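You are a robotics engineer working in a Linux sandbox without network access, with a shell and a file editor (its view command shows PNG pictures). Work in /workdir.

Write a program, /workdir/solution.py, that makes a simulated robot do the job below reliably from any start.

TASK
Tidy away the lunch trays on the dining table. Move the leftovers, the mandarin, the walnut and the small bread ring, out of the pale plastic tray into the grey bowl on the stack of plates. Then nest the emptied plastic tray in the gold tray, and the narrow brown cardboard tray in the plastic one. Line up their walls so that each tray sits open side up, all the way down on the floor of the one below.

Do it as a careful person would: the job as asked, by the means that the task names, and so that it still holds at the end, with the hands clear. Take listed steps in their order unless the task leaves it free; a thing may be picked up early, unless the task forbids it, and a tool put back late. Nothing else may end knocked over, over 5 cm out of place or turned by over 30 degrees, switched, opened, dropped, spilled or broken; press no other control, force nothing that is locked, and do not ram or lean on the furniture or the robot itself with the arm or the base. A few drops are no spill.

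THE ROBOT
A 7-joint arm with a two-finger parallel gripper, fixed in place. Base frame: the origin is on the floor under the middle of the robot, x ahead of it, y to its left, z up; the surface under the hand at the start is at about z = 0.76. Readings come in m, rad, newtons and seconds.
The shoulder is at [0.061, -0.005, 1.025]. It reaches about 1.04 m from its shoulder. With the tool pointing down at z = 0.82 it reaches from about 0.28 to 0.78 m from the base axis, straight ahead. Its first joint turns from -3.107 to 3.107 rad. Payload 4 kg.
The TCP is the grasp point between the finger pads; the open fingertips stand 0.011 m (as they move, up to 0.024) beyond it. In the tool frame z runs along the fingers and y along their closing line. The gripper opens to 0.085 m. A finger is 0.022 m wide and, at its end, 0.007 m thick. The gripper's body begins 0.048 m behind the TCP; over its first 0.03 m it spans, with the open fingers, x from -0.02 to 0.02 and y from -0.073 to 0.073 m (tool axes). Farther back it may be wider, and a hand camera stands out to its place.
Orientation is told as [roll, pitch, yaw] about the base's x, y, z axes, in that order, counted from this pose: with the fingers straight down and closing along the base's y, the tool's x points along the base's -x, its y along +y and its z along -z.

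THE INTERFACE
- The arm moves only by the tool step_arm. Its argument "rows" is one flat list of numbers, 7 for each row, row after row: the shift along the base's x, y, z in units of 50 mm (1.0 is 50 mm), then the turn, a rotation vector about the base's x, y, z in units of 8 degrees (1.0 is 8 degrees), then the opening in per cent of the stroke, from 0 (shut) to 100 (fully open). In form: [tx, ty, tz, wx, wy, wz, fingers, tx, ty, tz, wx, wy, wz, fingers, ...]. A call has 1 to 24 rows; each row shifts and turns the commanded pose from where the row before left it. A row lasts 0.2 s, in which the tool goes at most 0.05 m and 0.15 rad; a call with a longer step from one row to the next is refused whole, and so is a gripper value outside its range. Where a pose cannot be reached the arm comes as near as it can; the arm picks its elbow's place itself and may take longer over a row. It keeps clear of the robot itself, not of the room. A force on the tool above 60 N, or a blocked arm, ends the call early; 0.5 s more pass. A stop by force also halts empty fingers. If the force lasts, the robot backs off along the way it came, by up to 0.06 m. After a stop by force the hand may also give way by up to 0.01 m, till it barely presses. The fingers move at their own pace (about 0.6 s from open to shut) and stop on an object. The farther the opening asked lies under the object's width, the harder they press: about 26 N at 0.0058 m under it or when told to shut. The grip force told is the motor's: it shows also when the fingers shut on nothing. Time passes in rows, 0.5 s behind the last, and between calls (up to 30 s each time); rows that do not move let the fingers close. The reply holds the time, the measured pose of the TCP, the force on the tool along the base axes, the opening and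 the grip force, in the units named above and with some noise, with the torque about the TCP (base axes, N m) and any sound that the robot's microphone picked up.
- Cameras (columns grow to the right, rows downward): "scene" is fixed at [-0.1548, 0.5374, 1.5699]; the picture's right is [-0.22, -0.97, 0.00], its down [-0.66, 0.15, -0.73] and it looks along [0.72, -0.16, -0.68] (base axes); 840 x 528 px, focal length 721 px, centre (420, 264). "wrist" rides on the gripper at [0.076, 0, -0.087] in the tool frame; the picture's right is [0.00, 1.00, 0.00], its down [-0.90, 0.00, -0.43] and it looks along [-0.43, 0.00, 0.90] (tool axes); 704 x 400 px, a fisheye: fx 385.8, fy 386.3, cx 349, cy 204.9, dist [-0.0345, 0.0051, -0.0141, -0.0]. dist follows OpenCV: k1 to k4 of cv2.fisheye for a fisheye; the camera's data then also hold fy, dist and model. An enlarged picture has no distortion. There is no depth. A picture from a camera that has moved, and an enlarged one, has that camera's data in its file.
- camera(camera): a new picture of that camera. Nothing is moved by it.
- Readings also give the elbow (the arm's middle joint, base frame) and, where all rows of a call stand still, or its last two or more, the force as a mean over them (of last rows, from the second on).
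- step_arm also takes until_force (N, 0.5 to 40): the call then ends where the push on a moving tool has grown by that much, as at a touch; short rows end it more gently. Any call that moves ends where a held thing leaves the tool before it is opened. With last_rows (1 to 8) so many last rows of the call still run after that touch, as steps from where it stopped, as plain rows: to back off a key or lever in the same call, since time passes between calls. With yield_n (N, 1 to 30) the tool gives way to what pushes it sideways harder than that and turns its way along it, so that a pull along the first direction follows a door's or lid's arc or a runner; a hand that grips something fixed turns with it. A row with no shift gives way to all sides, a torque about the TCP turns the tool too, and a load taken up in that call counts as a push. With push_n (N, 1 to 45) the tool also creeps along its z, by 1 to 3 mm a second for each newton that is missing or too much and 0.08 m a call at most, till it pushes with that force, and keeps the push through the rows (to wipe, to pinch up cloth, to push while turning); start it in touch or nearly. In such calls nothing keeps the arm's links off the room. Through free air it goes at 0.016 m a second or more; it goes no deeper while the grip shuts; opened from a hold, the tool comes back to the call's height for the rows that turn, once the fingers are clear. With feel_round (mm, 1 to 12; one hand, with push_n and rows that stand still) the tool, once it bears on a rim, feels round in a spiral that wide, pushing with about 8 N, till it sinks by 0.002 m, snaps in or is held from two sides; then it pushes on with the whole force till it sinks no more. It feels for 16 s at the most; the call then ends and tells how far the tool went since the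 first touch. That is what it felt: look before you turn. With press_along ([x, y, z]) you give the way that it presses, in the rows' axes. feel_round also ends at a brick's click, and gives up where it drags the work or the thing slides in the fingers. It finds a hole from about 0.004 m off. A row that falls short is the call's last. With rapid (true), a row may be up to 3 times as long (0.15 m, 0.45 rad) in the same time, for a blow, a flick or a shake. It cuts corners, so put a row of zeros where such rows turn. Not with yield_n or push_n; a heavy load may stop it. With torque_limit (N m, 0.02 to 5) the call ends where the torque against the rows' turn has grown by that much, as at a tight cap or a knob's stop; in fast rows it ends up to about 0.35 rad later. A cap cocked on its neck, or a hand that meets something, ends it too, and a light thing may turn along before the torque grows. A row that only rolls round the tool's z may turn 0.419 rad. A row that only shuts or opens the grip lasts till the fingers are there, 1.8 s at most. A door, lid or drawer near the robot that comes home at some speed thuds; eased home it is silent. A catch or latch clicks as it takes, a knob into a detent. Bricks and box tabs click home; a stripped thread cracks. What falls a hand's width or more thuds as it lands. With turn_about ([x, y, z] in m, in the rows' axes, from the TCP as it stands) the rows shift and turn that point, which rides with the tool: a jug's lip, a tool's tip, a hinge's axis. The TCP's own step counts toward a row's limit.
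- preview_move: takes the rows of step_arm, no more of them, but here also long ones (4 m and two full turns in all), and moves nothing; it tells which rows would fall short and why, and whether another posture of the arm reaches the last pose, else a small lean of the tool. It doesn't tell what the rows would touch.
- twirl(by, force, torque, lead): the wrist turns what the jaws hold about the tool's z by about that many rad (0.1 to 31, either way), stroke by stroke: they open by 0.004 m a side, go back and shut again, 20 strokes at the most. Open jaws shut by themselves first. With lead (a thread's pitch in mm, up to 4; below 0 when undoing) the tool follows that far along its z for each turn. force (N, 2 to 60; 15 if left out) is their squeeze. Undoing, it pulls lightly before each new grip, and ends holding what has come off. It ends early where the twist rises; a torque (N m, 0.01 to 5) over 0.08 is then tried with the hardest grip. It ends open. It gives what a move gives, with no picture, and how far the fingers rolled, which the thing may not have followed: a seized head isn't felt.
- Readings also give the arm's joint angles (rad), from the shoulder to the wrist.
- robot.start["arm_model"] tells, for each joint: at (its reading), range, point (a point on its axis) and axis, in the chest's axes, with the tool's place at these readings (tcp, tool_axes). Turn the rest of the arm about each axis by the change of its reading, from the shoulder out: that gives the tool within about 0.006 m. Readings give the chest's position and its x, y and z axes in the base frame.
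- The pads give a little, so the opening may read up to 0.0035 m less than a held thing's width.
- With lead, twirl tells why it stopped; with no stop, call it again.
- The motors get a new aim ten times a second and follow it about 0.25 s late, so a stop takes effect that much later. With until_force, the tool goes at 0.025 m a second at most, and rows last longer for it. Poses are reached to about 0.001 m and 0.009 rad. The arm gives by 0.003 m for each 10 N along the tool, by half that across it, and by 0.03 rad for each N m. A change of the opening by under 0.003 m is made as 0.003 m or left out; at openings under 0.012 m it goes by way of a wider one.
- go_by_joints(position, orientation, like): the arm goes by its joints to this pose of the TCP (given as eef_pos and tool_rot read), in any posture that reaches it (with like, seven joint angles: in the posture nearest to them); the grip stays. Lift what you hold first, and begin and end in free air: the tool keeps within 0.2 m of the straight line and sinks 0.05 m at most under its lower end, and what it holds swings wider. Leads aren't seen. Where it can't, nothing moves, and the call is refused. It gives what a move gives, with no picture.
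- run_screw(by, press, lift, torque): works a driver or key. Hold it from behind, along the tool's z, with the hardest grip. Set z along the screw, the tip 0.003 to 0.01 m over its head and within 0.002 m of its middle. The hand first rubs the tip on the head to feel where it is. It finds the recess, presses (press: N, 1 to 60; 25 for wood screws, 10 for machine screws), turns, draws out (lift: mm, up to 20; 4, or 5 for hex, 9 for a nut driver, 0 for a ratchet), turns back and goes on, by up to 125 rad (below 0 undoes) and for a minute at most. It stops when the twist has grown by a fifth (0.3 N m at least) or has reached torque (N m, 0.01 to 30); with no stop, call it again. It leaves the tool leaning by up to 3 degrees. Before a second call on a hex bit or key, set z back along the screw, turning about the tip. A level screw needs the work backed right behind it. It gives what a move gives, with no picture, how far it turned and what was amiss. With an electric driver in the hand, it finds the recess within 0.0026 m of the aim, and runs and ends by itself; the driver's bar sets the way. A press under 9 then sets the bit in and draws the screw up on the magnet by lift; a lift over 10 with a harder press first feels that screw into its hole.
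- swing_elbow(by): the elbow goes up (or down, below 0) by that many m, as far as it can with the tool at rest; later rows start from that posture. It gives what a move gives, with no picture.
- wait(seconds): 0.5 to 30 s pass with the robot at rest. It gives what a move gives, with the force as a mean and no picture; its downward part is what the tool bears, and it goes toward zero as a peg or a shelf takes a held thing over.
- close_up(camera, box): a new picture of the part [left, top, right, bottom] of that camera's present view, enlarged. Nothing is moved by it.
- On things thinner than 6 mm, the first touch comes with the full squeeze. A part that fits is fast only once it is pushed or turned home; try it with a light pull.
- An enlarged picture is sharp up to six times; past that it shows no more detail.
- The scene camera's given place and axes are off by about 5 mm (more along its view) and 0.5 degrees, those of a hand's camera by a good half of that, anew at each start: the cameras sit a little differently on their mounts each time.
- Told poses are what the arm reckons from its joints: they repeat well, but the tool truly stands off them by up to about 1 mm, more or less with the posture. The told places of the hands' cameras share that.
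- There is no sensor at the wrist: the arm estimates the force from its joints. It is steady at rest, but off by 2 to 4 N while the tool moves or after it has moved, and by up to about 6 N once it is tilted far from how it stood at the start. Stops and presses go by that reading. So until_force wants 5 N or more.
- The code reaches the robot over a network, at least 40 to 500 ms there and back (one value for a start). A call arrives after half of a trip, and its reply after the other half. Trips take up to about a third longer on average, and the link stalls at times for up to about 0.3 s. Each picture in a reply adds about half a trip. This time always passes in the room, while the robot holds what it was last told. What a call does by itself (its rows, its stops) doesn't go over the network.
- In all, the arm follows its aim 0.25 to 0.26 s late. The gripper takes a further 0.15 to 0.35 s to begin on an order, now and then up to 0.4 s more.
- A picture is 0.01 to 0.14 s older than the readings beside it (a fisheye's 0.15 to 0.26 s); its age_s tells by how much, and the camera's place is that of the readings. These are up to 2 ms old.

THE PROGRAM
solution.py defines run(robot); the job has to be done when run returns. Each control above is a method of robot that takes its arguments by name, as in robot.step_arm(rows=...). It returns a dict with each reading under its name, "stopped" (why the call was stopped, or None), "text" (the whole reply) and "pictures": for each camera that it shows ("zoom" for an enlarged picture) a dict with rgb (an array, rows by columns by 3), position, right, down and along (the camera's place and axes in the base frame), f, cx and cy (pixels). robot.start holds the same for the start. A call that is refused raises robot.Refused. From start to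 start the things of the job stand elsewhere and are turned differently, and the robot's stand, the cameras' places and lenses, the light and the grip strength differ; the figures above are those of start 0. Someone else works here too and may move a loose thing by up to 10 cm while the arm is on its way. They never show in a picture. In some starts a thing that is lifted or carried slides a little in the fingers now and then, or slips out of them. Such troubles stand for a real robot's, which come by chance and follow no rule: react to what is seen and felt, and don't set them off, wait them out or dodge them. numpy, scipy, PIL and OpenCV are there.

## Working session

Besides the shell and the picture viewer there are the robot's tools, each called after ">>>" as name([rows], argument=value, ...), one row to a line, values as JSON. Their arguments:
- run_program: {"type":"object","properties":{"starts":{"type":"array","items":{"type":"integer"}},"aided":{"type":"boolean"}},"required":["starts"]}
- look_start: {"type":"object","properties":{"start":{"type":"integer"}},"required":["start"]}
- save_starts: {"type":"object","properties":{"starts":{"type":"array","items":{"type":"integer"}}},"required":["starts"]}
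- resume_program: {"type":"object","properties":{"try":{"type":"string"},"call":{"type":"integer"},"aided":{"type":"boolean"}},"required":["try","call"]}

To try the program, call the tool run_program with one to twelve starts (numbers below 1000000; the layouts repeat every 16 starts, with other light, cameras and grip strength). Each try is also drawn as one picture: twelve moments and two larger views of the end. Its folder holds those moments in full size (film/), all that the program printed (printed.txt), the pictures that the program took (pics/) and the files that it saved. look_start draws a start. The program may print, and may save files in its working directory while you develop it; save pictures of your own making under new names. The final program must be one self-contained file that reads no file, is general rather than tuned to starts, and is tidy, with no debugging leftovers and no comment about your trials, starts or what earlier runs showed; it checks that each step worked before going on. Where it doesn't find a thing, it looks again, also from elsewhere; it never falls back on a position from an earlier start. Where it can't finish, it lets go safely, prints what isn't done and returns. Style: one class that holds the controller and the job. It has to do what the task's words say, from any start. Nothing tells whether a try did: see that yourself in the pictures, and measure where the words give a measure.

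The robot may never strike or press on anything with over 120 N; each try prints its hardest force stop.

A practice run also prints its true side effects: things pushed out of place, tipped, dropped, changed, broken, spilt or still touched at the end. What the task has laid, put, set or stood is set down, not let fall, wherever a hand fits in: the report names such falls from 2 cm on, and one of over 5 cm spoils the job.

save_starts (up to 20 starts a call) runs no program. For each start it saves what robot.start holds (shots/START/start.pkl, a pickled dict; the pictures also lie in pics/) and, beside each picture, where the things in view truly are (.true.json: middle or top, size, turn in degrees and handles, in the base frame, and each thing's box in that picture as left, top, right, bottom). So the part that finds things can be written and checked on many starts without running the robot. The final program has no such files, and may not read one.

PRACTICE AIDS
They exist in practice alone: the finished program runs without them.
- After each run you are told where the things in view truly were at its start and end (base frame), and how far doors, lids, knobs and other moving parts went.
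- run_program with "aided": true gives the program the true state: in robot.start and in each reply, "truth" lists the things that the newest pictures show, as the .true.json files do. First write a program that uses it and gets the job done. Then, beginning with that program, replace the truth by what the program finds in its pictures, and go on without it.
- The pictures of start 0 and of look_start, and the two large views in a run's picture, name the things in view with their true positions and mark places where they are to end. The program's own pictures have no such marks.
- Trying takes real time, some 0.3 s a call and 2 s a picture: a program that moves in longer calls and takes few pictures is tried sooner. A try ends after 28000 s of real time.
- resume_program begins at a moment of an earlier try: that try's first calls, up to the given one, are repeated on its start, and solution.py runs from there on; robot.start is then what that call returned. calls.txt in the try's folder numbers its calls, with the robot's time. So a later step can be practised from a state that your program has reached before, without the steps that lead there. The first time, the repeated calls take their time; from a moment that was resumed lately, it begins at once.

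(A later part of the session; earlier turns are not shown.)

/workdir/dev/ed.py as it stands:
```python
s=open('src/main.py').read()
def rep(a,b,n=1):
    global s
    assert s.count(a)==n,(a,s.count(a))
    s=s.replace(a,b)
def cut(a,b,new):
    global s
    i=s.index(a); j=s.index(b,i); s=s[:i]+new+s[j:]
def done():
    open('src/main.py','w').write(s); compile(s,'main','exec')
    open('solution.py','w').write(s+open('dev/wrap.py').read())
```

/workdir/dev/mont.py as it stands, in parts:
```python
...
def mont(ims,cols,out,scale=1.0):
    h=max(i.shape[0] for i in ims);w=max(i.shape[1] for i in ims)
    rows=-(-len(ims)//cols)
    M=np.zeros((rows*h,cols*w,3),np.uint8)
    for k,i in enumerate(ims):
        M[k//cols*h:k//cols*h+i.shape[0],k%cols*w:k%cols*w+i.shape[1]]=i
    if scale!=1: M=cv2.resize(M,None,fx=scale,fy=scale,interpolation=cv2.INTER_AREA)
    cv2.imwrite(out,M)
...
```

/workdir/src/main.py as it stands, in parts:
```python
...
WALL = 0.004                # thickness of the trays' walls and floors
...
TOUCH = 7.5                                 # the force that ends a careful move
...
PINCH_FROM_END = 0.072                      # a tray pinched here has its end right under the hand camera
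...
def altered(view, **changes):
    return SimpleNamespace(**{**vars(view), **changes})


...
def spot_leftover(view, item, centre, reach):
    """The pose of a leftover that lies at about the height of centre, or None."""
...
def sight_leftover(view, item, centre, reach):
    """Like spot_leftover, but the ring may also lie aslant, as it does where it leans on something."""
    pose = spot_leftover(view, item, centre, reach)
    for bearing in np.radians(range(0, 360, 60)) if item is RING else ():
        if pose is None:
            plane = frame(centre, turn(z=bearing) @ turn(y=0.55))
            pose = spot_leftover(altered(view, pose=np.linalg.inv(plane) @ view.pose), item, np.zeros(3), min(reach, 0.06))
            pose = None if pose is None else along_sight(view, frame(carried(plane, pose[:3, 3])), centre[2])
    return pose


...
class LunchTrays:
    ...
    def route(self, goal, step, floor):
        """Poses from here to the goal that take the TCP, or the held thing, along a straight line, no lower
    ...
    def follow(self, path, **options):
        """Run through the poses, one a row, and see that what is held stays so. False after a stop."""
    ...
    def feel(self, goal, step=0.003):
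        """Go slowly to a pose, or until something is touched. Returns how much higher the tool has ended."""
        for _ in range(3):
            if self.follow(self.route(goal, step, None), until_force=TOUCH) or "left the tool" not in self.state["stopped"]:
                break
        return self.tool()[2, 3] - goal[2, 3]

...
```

```bash
cd /workdir && sed -n 780,1160p src/main.py
```

```text
        return spot_leftover(view, thing, centre + (0, 0, 0.008 + thing.height / 2), reach)

    def measure(self, view, thing, guess, reach):
        """The pose of a thing within reach of the guess, from a near view, or None."""
        guess = levelled(guess, self.resting_height(thing, guess))
        if thing is BOWL:
            return spot_dish(view, BOWL, guess[:3, 3], reach)
        if thing in LEFTOVERS:
            pose = sight_leftover(view, thing, guess[:3, 3], reach)
            return None if pose is None else along_sight(view, pose, self.resting_height(thing, pose))
        guesses, spotted = [guess], spot_tray(view, thing, guess[:3, 3], reach)
        if spotted is not None and not (distance(spotted, guess) < 0.008
                                        and abs(np.sin(heading(spotted) - heading(guess))) < 0.06):
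            guesses.append(along_sight(view, spotted, self.resting_height(thing, spotted)))
        fit = measure_tray(view, thing, guesses, 0.001 if self.calibrated else 0.005)
        return fit.pose if fit.sound else None

    def guesses(self, thing):
        """Where to look for a thing: where it was, where it belongs, where the scene camera shows it, on the
        plates all round the bowl, and where a sweep of the hand camera shows it."""
        yield self.places.pop(thing, None)
        if thing in LEFTOVERS:
            yield from (self.places.get(holder) for holder in (BOWL, PLASTIC))
        yield self.spot(self.scene(), thing)
        if thing in LEFTOVERS and BOWL in self.places:
            bowl = self.places[BOWL][:3, 3]
            for twist in (-2.3, -0.8, 0.8, 2.3):
                yield frame(bowl + turn(z=self.azimuth(bowl) + twist) @ (0.1, 0, 0))
        middle = np.mean([self.azimuth(pose[:3, 3]) for pose in self.places.values()] or [0.0])
        for offset in (0.0, 0.45, 0.9, -0.45, -0.9):
            self.rise(SWEEP_Z)
            self.move(self.station(np.clip(middle + offset, -1.3, 1.3), np.copysign(1.6, self.twist(self.tool()))))
            yield self.spot(self.look(), thing)
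            yield self.spot(self.scene(), thing)

    def scene(self):
        return make_view(self.robot.camera(camera="scene")["pictures"]["scene"])

    def find(self, thing):
        """Measure a thing from close above, searching for it if need be. Returns the view that shows it."""
        tried = []
        for guess in self.guesses(thing):
            if guess is None or any(close(guess, other, 0.02, 0.2) for other in tried):
                continue
            tried.append(guess)
            hidden = thing in LEFTOVERS and self.on_plates(guess)
            twist, misses = (self.outer_twist(guess), 1) if hidden else (self.twist(self.tool()), 0)
            for _ in range(4):
                if misses == 2 or not 0.15 < distance(guess, frame(self.shoulder)) < 0.92:
                    break
                view = self.look_at(levelled(guess, self.resting_height(thing, guess)), twist)
                pose = self.measure(view, thing, guess, 0.14)
                if pose is None:
                    twist, misses = twist - np.copysign(2.2, twist), misses + 1
                elif distance(pose, guess) > 0.04:
                    guess = pose
                else:
                    self.places[thing] = pose
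                    return view
        raise LookupError(f"the {thing.name} is nowhere to be seen")

    def confirm(self, thing, view):
        """Measure again a thing that should still be where it was."""
        known = self.places[thing]
        if thing in TRAYS:
            fit = fit_tray([view], thing, known, (0.005, 0.005, 0.001, 0, 0, 0.03))
            pose = fit.pose if fit.sound else None
        else:
            pose = (spot_dish if thing is BOWL else sight_leftover)(view, thing, known[:3, 3], 0.012)
        if pose is None or distance(pose, known) > 0.01:
            raise RuntimeError(f"the {thing.name} is not where it was")
        self.places[thing] = pose

    def get_ready(self):
        """Get a first idea of the table, and calibrate the hand camera on three views of the cardboard tray."""
        scene = self.scene()
        spotted = {thing: self.spot(scene, thing) for thing in (*TRAYS, BOWL) if thing not in self.places}
        self.places.update({thing: pose for thing, pose in spotted.items() if pose is not None})
        self.unfold()
        views = [self.find(CARDBOARD)]
        pose, twist = self.places[CARDBOARD], self.twist(self.tool())
        way = -np.copysign(1.6, twist)
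        for share, height in ((1, 0.12), (2, 0.17)) if abs(twist) > 0.8 else ((-1, 0.12), (1, 0.17)):
            views.append(self.look_at(pose, twist + share * way, height))
        fit = fit_tray(views, CARDBOARD, levelled(pose, self.resting_height(CARDBOARD, pose)),
                       (0.02, 0.02, 0, 0, 0, 0.1), (0.004, 0.004, 0.004, 0.008, 0.008, 0.008))
        if not all(fit_tray([altered(view, pose=view.pose @ fit.mount)], CARDBOARD, fit.pose, (0.001,) * 6).sound
                   for view in views):
            raise RuntimeError("the views of the cardboard tray do not agree")
        self.mount, self.places[CARDBOARD], self.calibrated = fit.mount, fit.pose, True
        return True

    # ------------------------------------------------------------------------------------ the leftovers

    def lies_in(self, item, holder):
        if item not in self.places or holder not in self.places:
            return False
        x, y, _ = carried(np.linalg.inv(self.places[holder]), self.places[item][:3, 3])
        return np.hypot(x, y) < 0.06 if holder is BOWL else outside_outline(holder, x, y) < 0

    def survey(self, holder):
        """Measure the bowl with its plates, or the plastic tray. Returns the leftovers seen in it."""
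        view = self.find(holder)
        place = self.places[holder]
        if holder is BOWL:
            plates = spot_dish(view, PLATES, place[:3, 3], 0.04)
            self.places[PLATES] = levelled(place, PLATES.rim_z) if plates is None else plates
        seen = {item: self.measure(view, item, place, 0.06 if holder is BOWL else 0.11) for item in LEFTOVERS}
        self.places.update({item: pose for item, pose in seen.items() if pose is not None})
        return [item for item, pose in seen.items() if pose is not None]

    def triangulate(self, item):
        """Fix the height of a leftover that lies on uneven ground, from two views."""
        known = self.places[item]
        twist = np.clip(self.outer_twist(known), -1.7, 1.7)
        views = [self.look_at(known, twist + offset) for offset in (-0.7, 0.7)]
        poses = [sight_leftover(view, item, known[:3, 3], 0.025) for view in views]
        if all(pose is not None for pose in poses):
            pairs = [[along_sight(view, pose, height) for view, pose in zip(views, poses)]
                     for height in known[2, 3] + np.arange(-0.015, 0.025, 0.0005)]
            self.places[item] = min(pairs, key=lambda pair: distance(*pair))[0]

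    def plan_grasp(self, item, head):
        """The tool pose and the opening with which the fingers get lowest around a leftover, closing across
        that heading or nearly so. On the plates the hand may lean, with its camera away from the bowl."""
        place, others = self.places[item], self.all_but(item, BOWL)
        depth = tip_reach(item.width) - min(0.009, item.height / 2 - 0.002)
        angles, leans, clearance = np.radians(range(0, 360, 10)), (0,), 0.002
        square = self.aimed(place[:3, 3], head, (0, 0, depth), 0.055)
        if self.on_plates(place):
            angles = [angle for angle in angles if np.cos(heading(square) - angle - self.outward(place)) > 0.96]
            leans, clearance = np.arange(-3, 5) * 0.15, 0.001
        options = []
        for angle, lean, shift, room in product(angles, leans, (0, -0.003, 0.003, -0.006, 0.006), (0.014, 0.008)):
            width = np.hypot(item.width * np.cos(angle), item.length * np.sin(angle))
            pose = frame(place[:3, 3], square[:3, :3] @ turn(z=angle) @ turn(y=-lean)) @ frame((shift, 0, -depth))
            points = hand_points(0.75 * width, width, width + room)
            rises = [max(overlap(others, carried(pose, points), margin) + clearance, 0)
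                     for margin in (0.001, 0.0025, 0.004)]
            pose, askew = raised(pose, rises[0]), abs(wrap(angle * item.symmetry)) / item.symmetry
            cost = (3 * rises[0] + rises[1] + 0.5 * rises[2] + 5 * intrusion(self.places[BOWL], carried(pose, points))
                    + abs(pose[2, 1]) * width + 0.03 * askew + 0.4 * abs(shift) + 0.005 * abs(lean) - 0.4 * room
                    + abs(self.excess(pose)) + self.awkwardness(pose) - 0.001 * abs(self.twist(pose)))
            options.append((cost, pose, width + room))
        return min(options, key=lambda option: option[0])[1:]

    def reach_down(self, pose):
        self.failed.append(pose)
        self.move(backed(pose, 0.025), 0.015)
        if self.feel(pose, 0.004) > 0.003:
            self.move(backed(self.tool(), 0.04), 0.015)
            raise RuntimeError("the fingers met something on their way down")

    def squeeze(self, item, narrowest):
        """Close on a leftover that lies between the pads, step by step, until they press it steadily. The jaws
        make no small moves, so for the brittle ring each step starts from wider open."""
        x, _, z = carried(np.linalg.inv(self.tool()), self.places[item][:3, 3])
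        if abs(x) > 0.009 or z > tip_reach(item.width):
            return False
        for opening in np.arange(item.width - item.squeeze, narrowest, -0.001 if item is RING else -0.0035):
            if item is RING and self.opening < opening + 0.003:
                self.grip(opening + 0.005)
            if self.grip(opening) > 0.0018:
                return True
        return False

    def pick_leftover(self, item):
        """The ring is six-sided to the touch, and its width is sure only across the corners: where it lies
        free, the hand turns until it feels them."""
        place = self.places[item]
        on_plates, head = self.on_plates(place), heading(self.places[PLASTIC] if item is RING else place)
        tries = [(self.outward(place) if on_plates and item is not WALNUT else head, 0.7 * item.width)]
        if on_plates or np.ptp(ground(self.all_but(item), carried(place, body_points(item)))) > 0.008:
            self.triangulate(item)
        elif item is RING:
            tries[:0] = [(head + offset, 0.0415) for offset in np.radians((0, 20, 40, 10, 30, 50))]
        for head, narrowest in tries:
            grasp, self.opening = self.plan_grasp(item, head)
            if self.tool()[2, 3] > grasp[2, 3] + 0.12:
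                self.move(self.within_reach(backed(grasp, 0.11)))
            self.move(backed(grasp, 0.055))
            if not on_plates:
                self.confirm(item, self.look())
                grasp, self.opening = self.plan_grasp(item, head if item is RING else heading(self.places[item]))
            opening = self.opening
            self.reach_down(grasp)
            if self.squeeze(item, narrowest):
                self.take(item)
                return self.draw_out() if on_plates else None
            self.grip(opening)
            self.move(backed(grasp, 0.055), 0.015)
        raise RuntimeError(f"the fingers found no hold on the {item.name}")

    def draw_out(self):
        """Take the held leftover up and out from under the rims of the dishes."""
        way = turn(z=self.outward(self.home)) @ (1, 0, 0)
        self.home = frame(way * (0.19 - distance(self.home, self.places[BOWL]))) @ self.home
        self.move(frame(0.035 * (way + (0, 0, 1))) @ self.tool(), 0.006)

    def plan_release(self):
        """The tool pose that sets the held leftover down low in the bowl, near its berth, with room to open
        the fingers."""
        bowl = frame(self.places[BOWL][:3, 3], turn(z=self.azimuth(self.places[BOWL][:3, 3])))
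        gap, body = self.state["finger_gap"], body_points(self.held)
        hand, options = hand_points(gap, gap + RELEASE), []
        for radius, bearing in product((0.02, 0.026, 0.03, 0.035, 0.04), np.radians(range(0, 360, 15))):
            offset = radius * np.array([np.cos(bearing), np.sin(bearing)])
            spot, astray = carried(bowl, (*offset, -0.05)), np.linalg.norm(offset - BERTHS[self.held])
            square = self.aimed(spot, heading(bowl) + bearing, self.in_hand[:3, 3], 0.08)
            for angle in np.radians(range(0, 360, 15)):
                pose = square @ frame(rotation=turn(z=angle))
                rise = 0.002 + max(overlap(self.places, carried(pose @ self.in_hand, body), 0.001),
                                   overlap(self.places, carried(pose, hand), 0.003))
                options.append((rise + 0.7 * astray + self.awkwardness(pose), raised(pose, rise)))
        return min(options, key=lambda option: option[0])[1]

    def put_in_bowl(self):
        """Carry the held leftover over the bowl's rim and down onto its floor."""
        bowl, release = self.places[BOWL], self.plan_release()
        self.carry(release)
        above = self.tool()[2, 3]
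        self.confirm(BOWL, hide(self.look(), self.held_pose(), body_points(self.held)))
        release = frame(self.places[BOWL][:3, 3] - bowl[:3, 3]) @ release
        self.move(raised(release, 0.025), 0.015)
        self.feel(release)
        self.release(above - self.tool()[2, 3])

    def clear_leftover(self, item):
        if item not in self.survey(BOWL) and item not in self.survey(PLASTIC):
            self.find(item)
        if not self.lies_in(item, BOWL):
            self.pick_leftover(item)
            self.put_in_bowl()
            if item not in self.survey(BOWL):
                self.find(item)
        return self.lies_in(item, BOWL)

    # ------------------------------------------------------------------------------------ the trays

    def seat(self, tray, half_turn=0):
        """The pose of a tray that sits on the floor of the one below."""
        below = self.places[BELOW[tray]]
        return levelled(below, self.resting_height(tray, below)) @ frame(rotation=turn(z=half_turn * np.pi))

    def is_nested(self, tray):
        """Whether the tray lies flat at its seat's height, with all its corners inside the one below."""
        pose, seat = self.places[tray], self.seat(tray)
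        corners = grid((-1, 1), (-1, 1), (0,)) * (tray.length / 2 - CORNER, tray.width / 2 - CORNER, 0)
        x, y, z = carried(np.linalg.inv(seat) @ pose, corners).T
        return (outside_outline(BELOW[tray], x, y) + CORNER + WALL).max() < 0.003 and np.abs(z).max() < 0.005

    def plan_pinch(self, tray):
        """A pinch on a long wall that the arm reaches both where the tray is and at its seat, also if the tray
        droops: the tool's pose in the tray's frame, the opening, and whether the seat is taken half a turn round."""
        pose, options = self.places[tray], []
        for side, end, lean, opening in product((-1, 1), (-1, 1), np.arange(-3, 4) * 0.1, (0.026, 0.013)):
            rotation = turn(z=0 if end > 0 else np.pi) @ turn(y=lean) @ DOWN
            tips = (end * (tray.length / 2 - PINCH_FROM_END), side * (tray.width - WALL) / 2, 0.011 * abs(lean) - 0.0145)
            pinch = frame(tips - rotation[:, 2] * tip_reach(WALL), rotation)
            closing = carried(pose @ pinch, hand_points(*np.linspace(WALL, opening, 3)))
            rise = max(overlap(self.places, carried(pose @ pinch, hand_points(opening)), 0.002) + 0.001,
                       overlap(self.all_but(tray), closing, 0.002) + 0.001, 0)
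            for half_turn in (0, 1):
                start, goal = pose @ pinch, self.seat(tray, half_turn) @ pinch
                slanted = self.seat(tray, half_turn) @ frame(rotation=turn(y=0.2 * end)) @ pinch
                strain = sum(abs(self.excess(raised(tool, height)))
                             for tool, height in product((start, goal, slanted), (0, 0.05)))
                stretch = sum(np.linalg.norm(self.wrist(tool) - self.shoulder) for tool in (start, goal))
                cost = (strain + 2 * rise + 0.01 * abs(lean) - 0.2 * opening + 0.002 * stretch
                        + 0.2 * (self.awkwardness(raised(start, rise)) + max(abs(self.twist(goal)) - MAX_TWIST, 0))
                        + 0.0004 * abs(self.twist(goal) - self.twist(start)))
                options.append((cost, raised(pinch, rise), opening, half_turn))
        return min(options, key=lambda option: option[0])[1:]

    def pick_tray(self, tray, pinch, opening):
        self.opening = opening
        self.move(raised(self.places[tray] @ pinch, 0.055))
        self.confirm(tray, self.look())
        self.reach_down(self.places[tray] @ pinch)
        if not 0.002 < self.grip(0.0) < 0.007:
            self.grip(opening)
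            raise RuntimeError(f"the fingers missed the wall of the {tray.name}")
        self.take(tray)

    def sight_held_tray(self):
        """Measure how the tray lies in the fingers. Returns the view of what is around it."""
        view = self.look()
        fit = fit_held_tray(view, self.held, self.tool(), self.taken)
        if not fit.sound:
            raise RuntimeError(f"the {self.held.name} hangs askew in the fingers")
        self.in_hand = np.linalg.inv(self.tool()) @ fit.pose
        return hide(view, fit.pose, body_points(self.held) * 1.01)

    def lower_into_seat(self, half_turn):
        """Bring the held tray down onto the floor of the one below. False if it gets caught on the way."""
        tray, below = self.held, BELOW[self.held]
        end, side = np.sign(np.linalg.inv(self.in_hand)[:2, 3])
        play = (below.length - tray.length) / 2 - WALL
        finger_room = max(0.0125 - (below.width - tray.width) / 2 + WALL, 0)
        edge = frame((end * tray.length / 2, 0, -tray.height))

        def tool_for(back, height, slant=0.0):
            """With the lower edge of the end under the camera that far back from its place and above it."""
            shift = frame((-end * back, -side * finger_room, height), turn(y=end * slant))
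            return self.holding_at(self.seat(tray, half_turn) @ edge @ shift @ np.linalg.inv(edge))

        self.move(tool_for(max(0.005 - play, 0), CARRY_Z - TABLE_Z - WALL), 0.025)
        self.confirm(below, self.sight_held_tray())
        if play > 0.004:
            self.move(tool_for(0, 0.024), 0.008)
        else:
            # A tight fit: dip one end in, slide it against the end wall, and the other end is sure to clear.
            self.move(tool_for(0.004, 0.027, 0.06), 0.008)
            if self.feel(tool_for(0.004, 0.014, 0.06)) > 0.003:
                return False
            self.move(tool_for(-play - 0.002, 0.014, 0.06), 0.0025)
            self.move(tool_for(-play - 0.0025, 0.012), 0.0025)
        self.feel(tool_for(0 if play > 0.004 else -play - 0.001, -0.002), 0.0025)
        self.sight_held_tray()
        heights = carried(self.held_pose(), body_points(tray)[1::2])[:, 2] - self.seat(tray)[2, 3]
        return heights.mean() < 0.007 and heights.max() < 0.012

    def put_in_tray(self, half_turn):
        for _ in range(3):
            self.move(raised(self.tool(), max(CARRY_Z - self.underside(), 0.01)), 0.01)
            self.sight_held_tray()
            if self.lower_into_seat(half_turn):
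                return self.release(0.04)
        raise RuntimeError(f"the {self.held.name} does not go all the way down")

    def nest(self, tray):
        self.find(BELOW[tray])
        self.find(tray)
        if not self.is_nested(tray):
            pinch, opening, half_turn = self.plan_pinch(tray)
            self.pick_tray(tray, pinch, opening)
            self.put_in_tray(half_turn)
            self.find(BELOW[tray])
            self.find(tray)
        return self.is_nested(tray)

    # ------------------------------------------------------------------------------------ the job

    def attempt(self, step, *things):
        """Repeat a step until it has worked."""
        for _ in range(ATTEMPTS):
            try:
                if step(*things):
                    return True
            except LookupError as trouble:
                print(f"Giving up on this step: {trouble}.")
                self.let_go()
                return False
            except (RuntimeError, self.robot.Refused) as trouble:
                print(f"Starting this step again: {trouble}.")
                self.let_go()
        return False

    def tidy(self):
        """Go through the job, leaving alone what is seen to be done. Returns what is not done."""
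        undone = [f"the {item.name} is not in the bowl" for item in LEFTOVERS
                  if not self.attempt(self.clear_leftover, item)]
        blocked = any(self.lies_in(item, tray) for item, tray in product(LEFTOVERS, TRAYS))
        for tray, below in BELOW.items():
            blocked = blocked or not self.attempt(self.nest, tray)
            if blocked:
                undone.append(f"the {tray.name} is not nested in the {below.name}")
        return undone

    def run(self):
        if self.attempt(self.get_ready):
            self.tidy()
            undone = self.tidy()
        else:
            undone = ["nothing was moved, as the hand camera could not be calibrated"]
        self.let_go()
        print("Not done: " + "; ".join(undone) + "." if undone else "The leftovers are in the bowl and the trays are nested.")


def run(robot):
    LunchTrays(robot).run()
```

```bash
cd /workdir && cp src/main.py src/main_v3.py && python3 - <<'EOF'
exec(open('dev/ed.py').read())
rep('''            pose = spot_leftover(altered(view, pose=np.linalg.inv(plane) @ view.pose), item, np.zeros(3), min(reach, 0.06))
''','''            slanted = altered(view, pose=np.linalg.inv(plane) @ view.pose)
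            pose = spot_leftover(slanted, item, np.zeros(3), min(reach, 0.06))
''')
rep('''            if self.follow(self.route(goal, step, None), until_force=TOUCH) or "left the tool" not in self.state["stopped"]:
                break
''','''            arrived = self.follow(self.route(goal, step, None), until_force=TOUCH)
            if arrived or "left the tool" not in self.state["stopped"]:
                break
''')
rep('''            tips = (end * (tray.length / 2 - PINCH_FROM_END), side * (tray.width - WALL) / 2, 0.011 * abs(lean) - 0.0145)
''','''            depth = 0.0145 - 0.011 * abs(lean)
            tips = (end * (tray.length / 2 - PINCH_FROM_END), side * (tray.width - WALL) / 2, -depth)
''')
rep('''        print("Not done: " + "; ".join(undone) + "." if undone else "The leftovers are in the bowl and the trays are nested.")
''','''        if undone:
            print(f"Not done: {'; '.join(undone)}.")
        else:
            print("The leftovers are in the bowl and the trays are nested.")
''')
done()
EOF
cp src/main.py solution.py; awk 'length>120{print FNR": "length}' solution.py; python3 -m pyflakes solution.py 2>&1 | head; python3 -c "import solution; print('ok')"; grep -n "open(\|truth\|pickle\|imwrite" solution.py; df -h /workdir | tail -1; ls runs | tail -5
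```

```text
python3.13: No module named pyflakes
ok
/dev/vda        252G  3.5G   78G   5% /
024_start41
025_start1
025_start14
025_start6
025_start8
```

```bash
cd /workdir && python3 - <<'EOF'
import ast, collections
src=open('solution.py').read()
t=ast.parse(src)
use=collections.Counter()
for n in ast.walk(t):
    if isinstance(n,ast.Name) and isinstance(n.ctx,ast.Load): use[n.id]+=1
    if isinstance(n,ast.Attribute) and isinstance(n.ctx,ast.Load): use[n.attr]+=1
defs=set()
for n in ast.walk(t):
    if isinstance(n,(ast.FunctionDef,ast.ClassDef)): defs.add(n.name)
    if isinstance(n,ast.Name) and isinstance(n.ctx,ast.Store): defs.add(n.id)
    if isinstance(n,ast.Attribute) and isinstance(n.ctx,ast.Store): defs.add(n.attr)
    if isinstance(n,ast.alias): defs.add(n.asname or n.name)
print([d for d in defs if not use[d]])
EOF
cmp solution.py src/main.py && echo same
```

```text
['__init__', '_']
same
```

>>> run_program(starts=[1000,1001,1002,1003,1004,1005,1006,1007], aided=false)

```text
start 1000: the program ran to its end; ended at 280 s after 136 calls; force stops 0; side effects: none; picture: runs/026_start1000/film.png
truly, at the start (base frame, m): mandarin middle [0.545, 0.476, 0.785], turned -135.0 degrees; laid bowl top [0.337, 0.678, 0.778], turned -135.0 degrees; walnut middle [0.597, 0.359, 0.777], turned -135.0 degrees; hard bread ring middle [0.573, 0.417, 0.769], turned -135.0 degrees; fridge egg tray middle [0.573, 0.417, 0.772], turned -135.0 degrees; key tray top [0.78, 0.268, 0.764], turned 72.0 degrees; egg tray middle [0.411, 0.209, 0.771], turned -29.0 degrees; fridge egg tray top [0.573, 0.417, 0.764], turned -135.0 degrees
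truly, at the end (base frame, m): mandarin middle [0.347, 0.705, 0.801], turned 22.0 degrees; laid bowl top [0.337, 0.678, 0.778], turned -135.0 degrees; walnut middle [0.313, 0.67, 0.792], turned -129.0 degrees; hard bread ring middle [0.349, 0.652, 0.787], turned -98.0 degrees; fridge egg tray middle [0.782, 0.266, 0.777], turned 163.0 degrees; key tray top [0.78, 0.268, 0.764], turned 72.0 degrees; egg tray middle [0.782, 0.267, 0.779], turned -107.0 degrees; fridge egg tray top [0.782, 0.266, 0.768], turned 163.0 degrees; key tray middle [0.78, 0.268, 0.77], turned 72.0 degrees; pleated napkin middle [0.752, 0.549, 0.829], turned -82.0 degrees; pleated napkin middle [0.706, 0.56, 0.829], turned -127.0 degrees; reed diffuser middle [0.877, 0.537, 0.885], turned -135.0 degrees; pleated napkin middle [0.794, 0.572, 0.829], turned -37.0 degrees; pleated napkin middle [0.683, 0.601, 0.829], turned -172.0 degrees; napkin stand middle [0.744, 0.61, 0.857], turned -127.0 degrees; pleated napkin middle [0.805, 0.618, 0.829], turned 8.0 degrees
The leftovers are in the bowl and the trays are nested.

start 1001: the program ran to its end; ended at 236 s after 137 calls; force stops 0; side effects: none; picture: runs/026_start1001/film.png
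truly, at the start (base frame, m): mandarin middle [0.509, 0.44, 0.785], turned -135.0 degrees; laid bowl top [0.302, 0.643, 0.778], turned -135.0 degrees; walnut middle [0.562, 0.323, 0.777], turned -135.0 degrees; hard bread ring middle [0.537, 0.382, 0.769], turned -135.0 degrees; fridge egg tray middle [0.537, 0.382, 0.772], turned -135.0 degrees; key tray top [0.689, 0.182, 0.764], turned -39.0 degrees; egg tray middle [0.39, 0.225, 0.771], turned -123.0 degrees; fridge egg tray top [0.537, 0.382, 0.764], turned -135.0 degrees; key tray middle [0.689, 0.182, 0.77], turned -39.0 degrees
truly, at the end (base frame, m): mandarin middle [0.309, 0.664, 0.799], turned 20.0 degrees; laid bowl top [0.302, 0.643, 0.778], turned -135.0 degrees; walnut middle [0.273, 0.632, 0.792], turned -129.0 degrees; hard bread ring middle [0.315, 0.611, 0.788], turned -97.0 degrees; fridge egg tray middle [0.693, 0.181, 0.776], turned -129.0 degrees; key tray top [0.689, 0.182, 0.764], turned -39.0 degrees; egg tray middle [0.693, 0.182, 0.779], turned 141.0 degrees; fridge egg tray top [0.693, 0.181, 0.768], turned -129.0 degrees; key tray middle [0.689, 0.182, 0.77], turned -39.0 degrees; pleated napkin middle [0.717, 0.513, 0.829], turned -82.0 degrees; pleated napkin middle [0.671, 0.524, 0.829], turned -127.0 degrees; reed diffuser middle [0.842, 0.502, 0.885], turned -135.0 degrees; pleated napkin middle [0.758, 0.537, 0.829], turned -37.0 degrees; pleated napkin middle [0.647, 0.566, 0.829], turned -172.0 degrees; napkin stand middle [0.709, 0.574, 0.857], turned -127.0 degrees; pleated napkin middle [0.77, 0.583, 0.829], turned 8.0 degrees
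The leftovers are in the bowl and the trays are nested.

start 1002: the program ran to its end; ended at 233 s after 139 calls; force stops 0; side effects: none; picture: runs/026_start1002/film.png
truly, at the start (base frame, m): mandarin middle [0.621, -0.049, 0.785], turned 180.0 degrees; laid bowl top [0.618, 0.241, 0.778], turned 180.0 degrees; walnut middle [0.576, -0.169, 0.777], turned 180.0 degrees; hard bread ring middle [0.6, -0.11, 0.769], turned 180.0 degrees; fridge egg tray middle [0.6, -0.11, 0.772], turned 180.0 degrees; key tray top [0.588, -0.357, 0.764], turned 5.0 degrees; egg tray middle [0.341, -0.141, 0.771], turned 17.0 degrees; fridge egg tray top [0.6, -0.11, 0.764], turned 180.0 degrees; soup bowl middle [0.618, 0.241, 0.805], turned 180.0 degrees; side plate middle [0.622, 0.231, 0.779], turned 180.0 degrees; dinner plate middle [0.624, 0.229, 0.775], turned 180.0 degrees; round place mat middle [0.622, 0.233, 0.762], turned 180.0 degrees
truly, at the end (base frame, m): mandarin middle [0.64, 0.249, 0.799], turned -27.0 degrees; laid bowl top [0.618, 0.241, 0.778], turned 180.0 degrees; fridge egg tray middle [0.585, -0.36, 0.777], turned 95.0 degrees; key tray top [0.587, -0.356, 0.764], turned 4.0 degrees; egg tray middle [0.586, -0.36, 0.779], turned 5.0 degrees; fridge egg tray top [0.585, -0.36, 0.768], turned 95.0 degrees; key tray middle [0.587, -0.356, 0.77], turned 4.0 degrees; pleated napkin middle [0.82, -0.145, 0.829], turned -127.0 degrees; pleated napkin middle [0.795, -0.104, 0.829], turned -172.0 degrees; reed diffuser middle [0.9, -0.241, 0.885], turned 180.0 degrees; pleated napkin middle [0.866, -0.157, 0.829], turned -82.0 degrees; pleated napkin middle [0.808, -0.058, 0.829], turned 143.0 degrees; napkin stand middle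 [0.857, -0.095, 0.857], turned -172.0 degrees; pleated napkin middle [0.906, -0.132, 0.829], turned -37.0 degrees
The leftovers are in the bowl and the trays are nested.

start 1003: the program ran to its end; ended at 257 s after 143 calls; force stops 0; side effects: none; picture: runs/026_start1003/film.png
truly, at the start (base frame, m): mandarin middle [0.509, 0.44, 0.785], turned -135.0 degrees; laid bowl top [0.302, 0.643, 0.778], turned -135.0 degrees; walnut middle [0.562, 0.323, 0.777], turned -135.0 degrees; hard bread ring middle [0.537, 0.382, 0.769], turned -135.0 degrees; fridge egg tray middle [0.537, 0.382, 0.772], turned -135.0 degrees; key tray top [0.535, 0.057, 0.764], turned 67.0 degrees; egg tray middle [0.448, 0.211, 0.771], turned -139.0 degrees; fridge egg tray top [0.537, 0.382, 0.764], turned -135.0 degrees; key tray middle [0.535, 0.057, 0.77], turned 67.0 degrees
truly, at the end (base frame, m): mandarin middle [0.309, 0.661, 0.799], turned 25.0 degrees; laid bowl top [0.302, 0.643, 0.778], turned -135.0 degrees; walnut middle [0.279, 0.619, 0.791], turned -111.0 degrees; hard bread ring middle [0.315, 0.613, 0.788], turned -106.0 degrees; fridge egg tray middle [0.538, 0.059, 0.776], turned 157.0 degrees; key tray top [0.535, 0.057, 0.764], turned 67.0 degrees; egg tray middle [0.537, 0.058, 0.779], turned -113.0 degrees; fridge egg tray top [0.538, 0.059, 0.768], turned 157.0 degrees; key tray middle [0.535, 0.057, 0.77], turned 67.0 degrees
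The leftovers are in the bowl and the trays are nested.

start 1004: the program ran to its end; ended at 271 s after 157 calls; force stops 0; side effects: none; picture: runs/026_start1004/film.png
truly, at the start (base frame, m): mandarin middle [0.509, 0.511, 0.785], turned -135.0 degrees; laid bowl top [0.302, 0.714, 0.778], turned -135.0 degrees; walnut middle [0.562, 0.394, 0.777], turned -135.0 degrees; hard bread ring middle [0.537, 0.453, 0.769], turned -135.0 degrees; fridge egg tray middle [0.537, 0.453, 0.772], turned -135.0 degrees; key tray top [0.467, 0.15, 0.764], turned 28.0 degrees; egg tray middle [0.318, 0.352, 0.771], turned 137.0 degrees; fridge egg tray top [0.537, 0.453, 0.764], turned -135.0 degrees
truly, at the end (base frame, m): mandarin middle [0.308, 0.742, 0.801], turned 25.0 degrees; laid bowl top [0.302, 0.714, 0.778], turned -135.0 degrees; walnut middle [0.276, 0.697, 0.791], turned -123.0 degrees; hard bread ring middle [0.314, 0.69, 0.786], turned 147.0 degrees; fridge egg tray middle [0.469, 0.149, 0.777], turned 118.0 degrees; key tray top [0.466, 0.15, 0.764], turned 28.0 degrees; egg tray middle [0.469, 0.148, 0.779], turned 28.0 degrees; fridge egg tray top [0.469, 0.149, 0.768], turned 118.0 degrees; key tray middle [0.466, 0.15, 0.77], turned 28.0 degrees
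Starting this step again: the cardboard tray is not where it was.
The leftovers are in the bowl and the trays are nested.

start 1005: the program ran to its end; ended at 304 s after 146 calls; force stops 0; side effects: none; picture: runs/026_start1005/film.png
truly, at the start (base frame, m): mandarin middle [0.509, 0.44, 0.785], turned -135.0 degrees; laid bowl top [0.302, 0.643, 0.778], turned -135.0 degrees; walnut middle [0.562, 0.323, 0.777], turned -135.0 degrees; hard bread ring middle [0.537, 0.382, 0.769], turned -135.0 degrees; fridge egg tray middle [0.537, 0.382, 0.772], turned -135.0 degrees; key tray top [0.561, 0.068, 0.764], turned -125.0 degrees; egg tray middle [0.324, 0.197, 0.771], turned 111.0 degrees; fridge egg tray top [0.537, 0.382, 0.764], turned -135.0 degrees; key tray middle [0.561, 0.068, 0.77], turned -125.0 degrees; pleated napkin middle [0.671, 0.524, 0.829], turned -127.0 degrees
truly, at the end (base frame, m): mandarin middle [0.307, 0.666, 0.799], turned -139.0 degrees; laid bowl top [0.302, 0.643, 0.778], turned -135.0 degrees; walnut middle [0.271, 0.629, 0.792], turned -125.0 degrees; hard bread ring middle [0.314, 0.617, 0.787], turned -95.0 degrees; fridge egg tray middle [0.563, 0.064, 0.777], turned 145.0 degrees; key tray top [0.561, 0.068, 0.764], turned -125.0 degrees; egg tray middle [0.562, 0.065, 0.779], turned 56.0 degrees; fridge egg tray top [0.563, 0.064, 0.768], turned 145.0 degrees; key tray middle [0.561, 0.068, 0.77], turned -125.0 degrees
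The leftovers are in the bowl and the trays are nested.

start 1006: the program ran to its end; ended at 242 s after 145 calls; force stops 0; side effects: none; picture: runs/026_start1006/film.png
truly, at the start (base frame, m): mandarin middle [0.621, -0.049, 0.785], turned 180.0 degrees; laid bowl top [0.618, 0.241, 0.778], turned 180.0 degrees; walnut middle [0.576, -0.169, 0.777], turned 180.0 degrees; hard bread ring middle [0.6, -0.11, 0.769], turned 180.0 degrees; fridge egg tray middle [0.6, -0.11, 0.772], turned 180.0 degrees; key tray top [0.44, -0.36, 0.764], turned 156.0 degrees; egg tray middle [0.392, -0.136, 0.771], turned -27.0 degrees; fridge egg tray top [0.6, -0.11, 0.764], turned 180.0 degrees; soup bowl middle [0.618, 0.241, 0.805], turned 180.0 degrees; side plate middle [0.622, 0.231, 0.779], turned 180.0 degrees; dinner plate middle [0.624, 0.229, 0.775], turned 180.0 degrees; round place mat middle [0.622, 0.233, 0.762], turned 180.0 degrees
truly, at the end (base frame, m): mandarin middle [0.64, 0.249, 0.799], turned -27.0 degrees; laid bowl top [0.618, 0.241, 0.778], turned 180.0 degrees; walnut middle [0.587, 0.251, 0.791], turned -173.0 degrees; hard bread ring middle [0.604, 0.21, 0.788], turned -143.0 degrees; fridge egg tray middle [0.444, -0.358, 0.777], turned 66.0 degrees; key tray top [0.44, -0.36, 0.764], turned 156.0 degrees; egg tray middle [0.443, -0.358, 0.779], turned -23.0 degrees; fridge egg tray top [0.444, -0.358, 0.768], turned 66.0 degrees; key tray middle [0.44, -0.36, 0.77], turned 156.0 degrees; pleated napkin middle [0.82, -0.145, 0.829], turned -127.0 degrees; pleated napkin middle [0.795, -0.104, 0.829], turned -172.0 degrees
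The leftovers are in the bowl and the trays are nested.

start 1007: the program ran to its end; ended at 277 s after 160 calls; force stops 0; side effects: none; picture: runs/026_start1007/film.png
truly, at the start (base frame, m): mandarin middle [0.474, 0.476, 0.785], turned -135.0 degrees; laid bowl top [0.266, 0.678, 0.778], turned -135.0 degrees; walnut middle [0.527, 0.359, 0.777], turned -135.0 degrees; hard bread ring middle [0.502, 0.417, 0.769], turned -135.0 degrees; fridge egg tray middle [0.502, 0.417, 0.772], turned -135.0 degrees; key tray top [0.579, 0.138, 0.764], turned 166.0 degrees; egg tray middle [0.303, 0.225, 0.771], turned -79.0 degrees; fridge egg tray top [0.502, 0.417, 0.764], turned -135.0 degrees
truly, at the end (base frame, m): mandarin middle [0.275, 0.706, 0.801], turned 31.0 degrees; walnut middle [0.24, 0.663, 0.791], turned -120.0 degrees; fridge egg tray middle [0.583, 0.141, 0.777], turned -104.0 degrees; key tray top [0.579, 0.138, 0.764], turned 166.0 degrees; egg tray middle [0.583, 0.141, 0.779], turned 167.0 degrees; fridge egg tray top [0.583, 0.141, 0.768], turned -104.0 degrees; key tray middle [0.579, 0.138, 0.77], turned 166.0 degrees; pleated napkin middle [0.682, 0.549, 0.829], turned -82.0 degrees; pleated napkin middle [0.635, 0.56, 0.829], turned -127.0 degrees
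Starting this step again: the cardboard tray slipped out of the fingers.
The leftovers are in the bowl and the trays are nested.
```

```bash
cd /workdir && cmp solution.py src/main.py && echo same; ls runs | tail -9; ls runs/026_start1002 runs/026_start1002/film; ls runs/026_start1002/pics | tail -20; cat dev/show.py; cat runs/026_start1007/printed.txt
```

```text
same
025_start8
026_start1000
026_start1001
026_start1002
026_start1003
026_start1004
026_start1005
026_start1006
026_start1007
runs/026_start1002:
calls.txt
film
film.png
pics
printed.txt
solution.py

runs/026_start1002/film:
00_0s.png
01_12s.png
02_28s.png
03_42s.png
04_65s.png
05_83s.png
06_101s.png
07_126s.png
08_152s.png
09_173s.png
10_204s.png
11_233s.png
145_wrist.json
145_wrist.png
150_wrist.json
150_wrist.png
152_wrist.json
152_wrist.png
155_wrist.json
155_wrist.png
157_wrist.json
157_wrist.png
159_wrist.json
159_wrist.png
161_wrist.json
161_wrist.png
163_wrist.json
163_wrist.png
165_wrist.json
165_wrist.png
168_wrist.json
168_wrist.png
import sys,pickle,cv2,numpy as np
sys.path.insert(0,'dev'); from mont import mont
L=pickle.load(open(sys.argv[1]+'/log.pkl','rb'))
if len(sys.argv)==2: print([(i,l[0]) for i,l in enumerate(L)]); sys.exit()
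ims=[]
for i in map(int,sys.argv[4:]):
    im=np.ascontiguousarray(list(L[i][2]['pictures'].values())[0]['rgb'][...,::-1]); cv2.putText(im,f'{i} {L[i][0]}',(5,18),0,0.6,(0,0,255),2); ims.append(im)
mont(ims,int(sys.argv[2]),'dev/m.png',float(sys.argv[3]))
Starting this step again: the cardboard tray slipped out of the fingers.
The leftovers are in the bowl and the trays are nested.
```

View /workdir/runs/026_start1002/film.png

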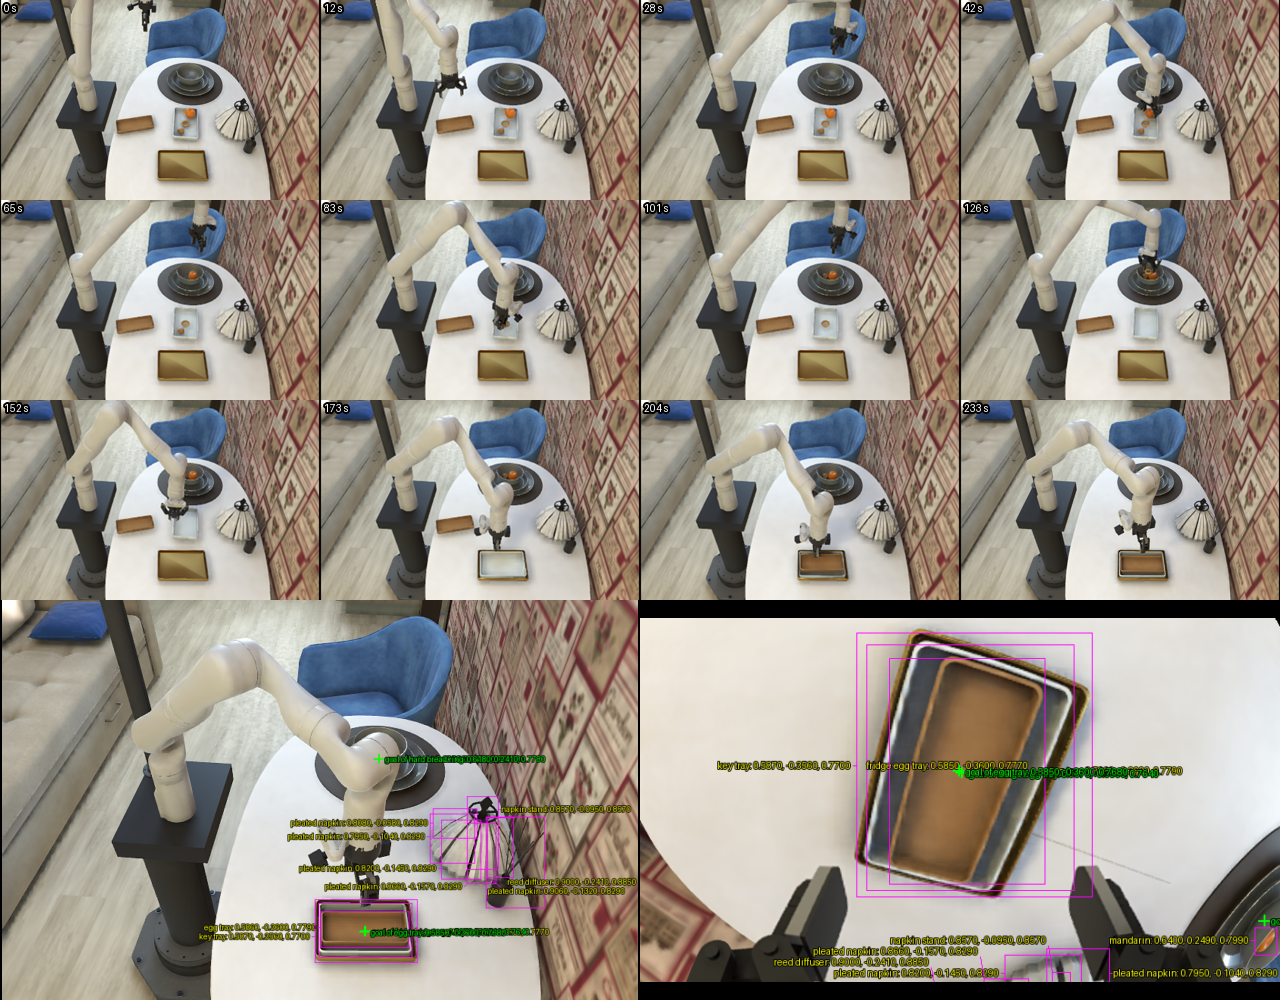

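```bash
cd /workdir && cat > dev/last.py <<'EOF'
import sys,glob,json,cv2,numpy as np
sys.path.insert(0,'dev'); from mont import mont
ims=[]
for run in sys.argv[1:]:
    files=sorted(glob.glob(run+'/pics/*_wrist.png'))
    for f in (files[-5],files[-1]):
        im=cv2.imread(f); cv2.putText(im,run.split('/')[-1]+' '+f.split('/')[-1],(5,18),0,0.6,(0,0,255),2); ims.append(im)
mont(ims,2,'dev/m.png',0.9)
EOF
python3 dev/last.py runs/026_start1002 runs/026_start1007; grep -n -i "left the tool\|thud\|sound\|stopped" runs/026_start100*/calls.txt | head; tail -5 runs/026_start1007/calls.txt | cut -c1-200
```

```text
156 273.2 s camera
157 274.8 s step_arm
158 274.9 s camera
159 276.5 s step_arm
160 276.6 s camera
```

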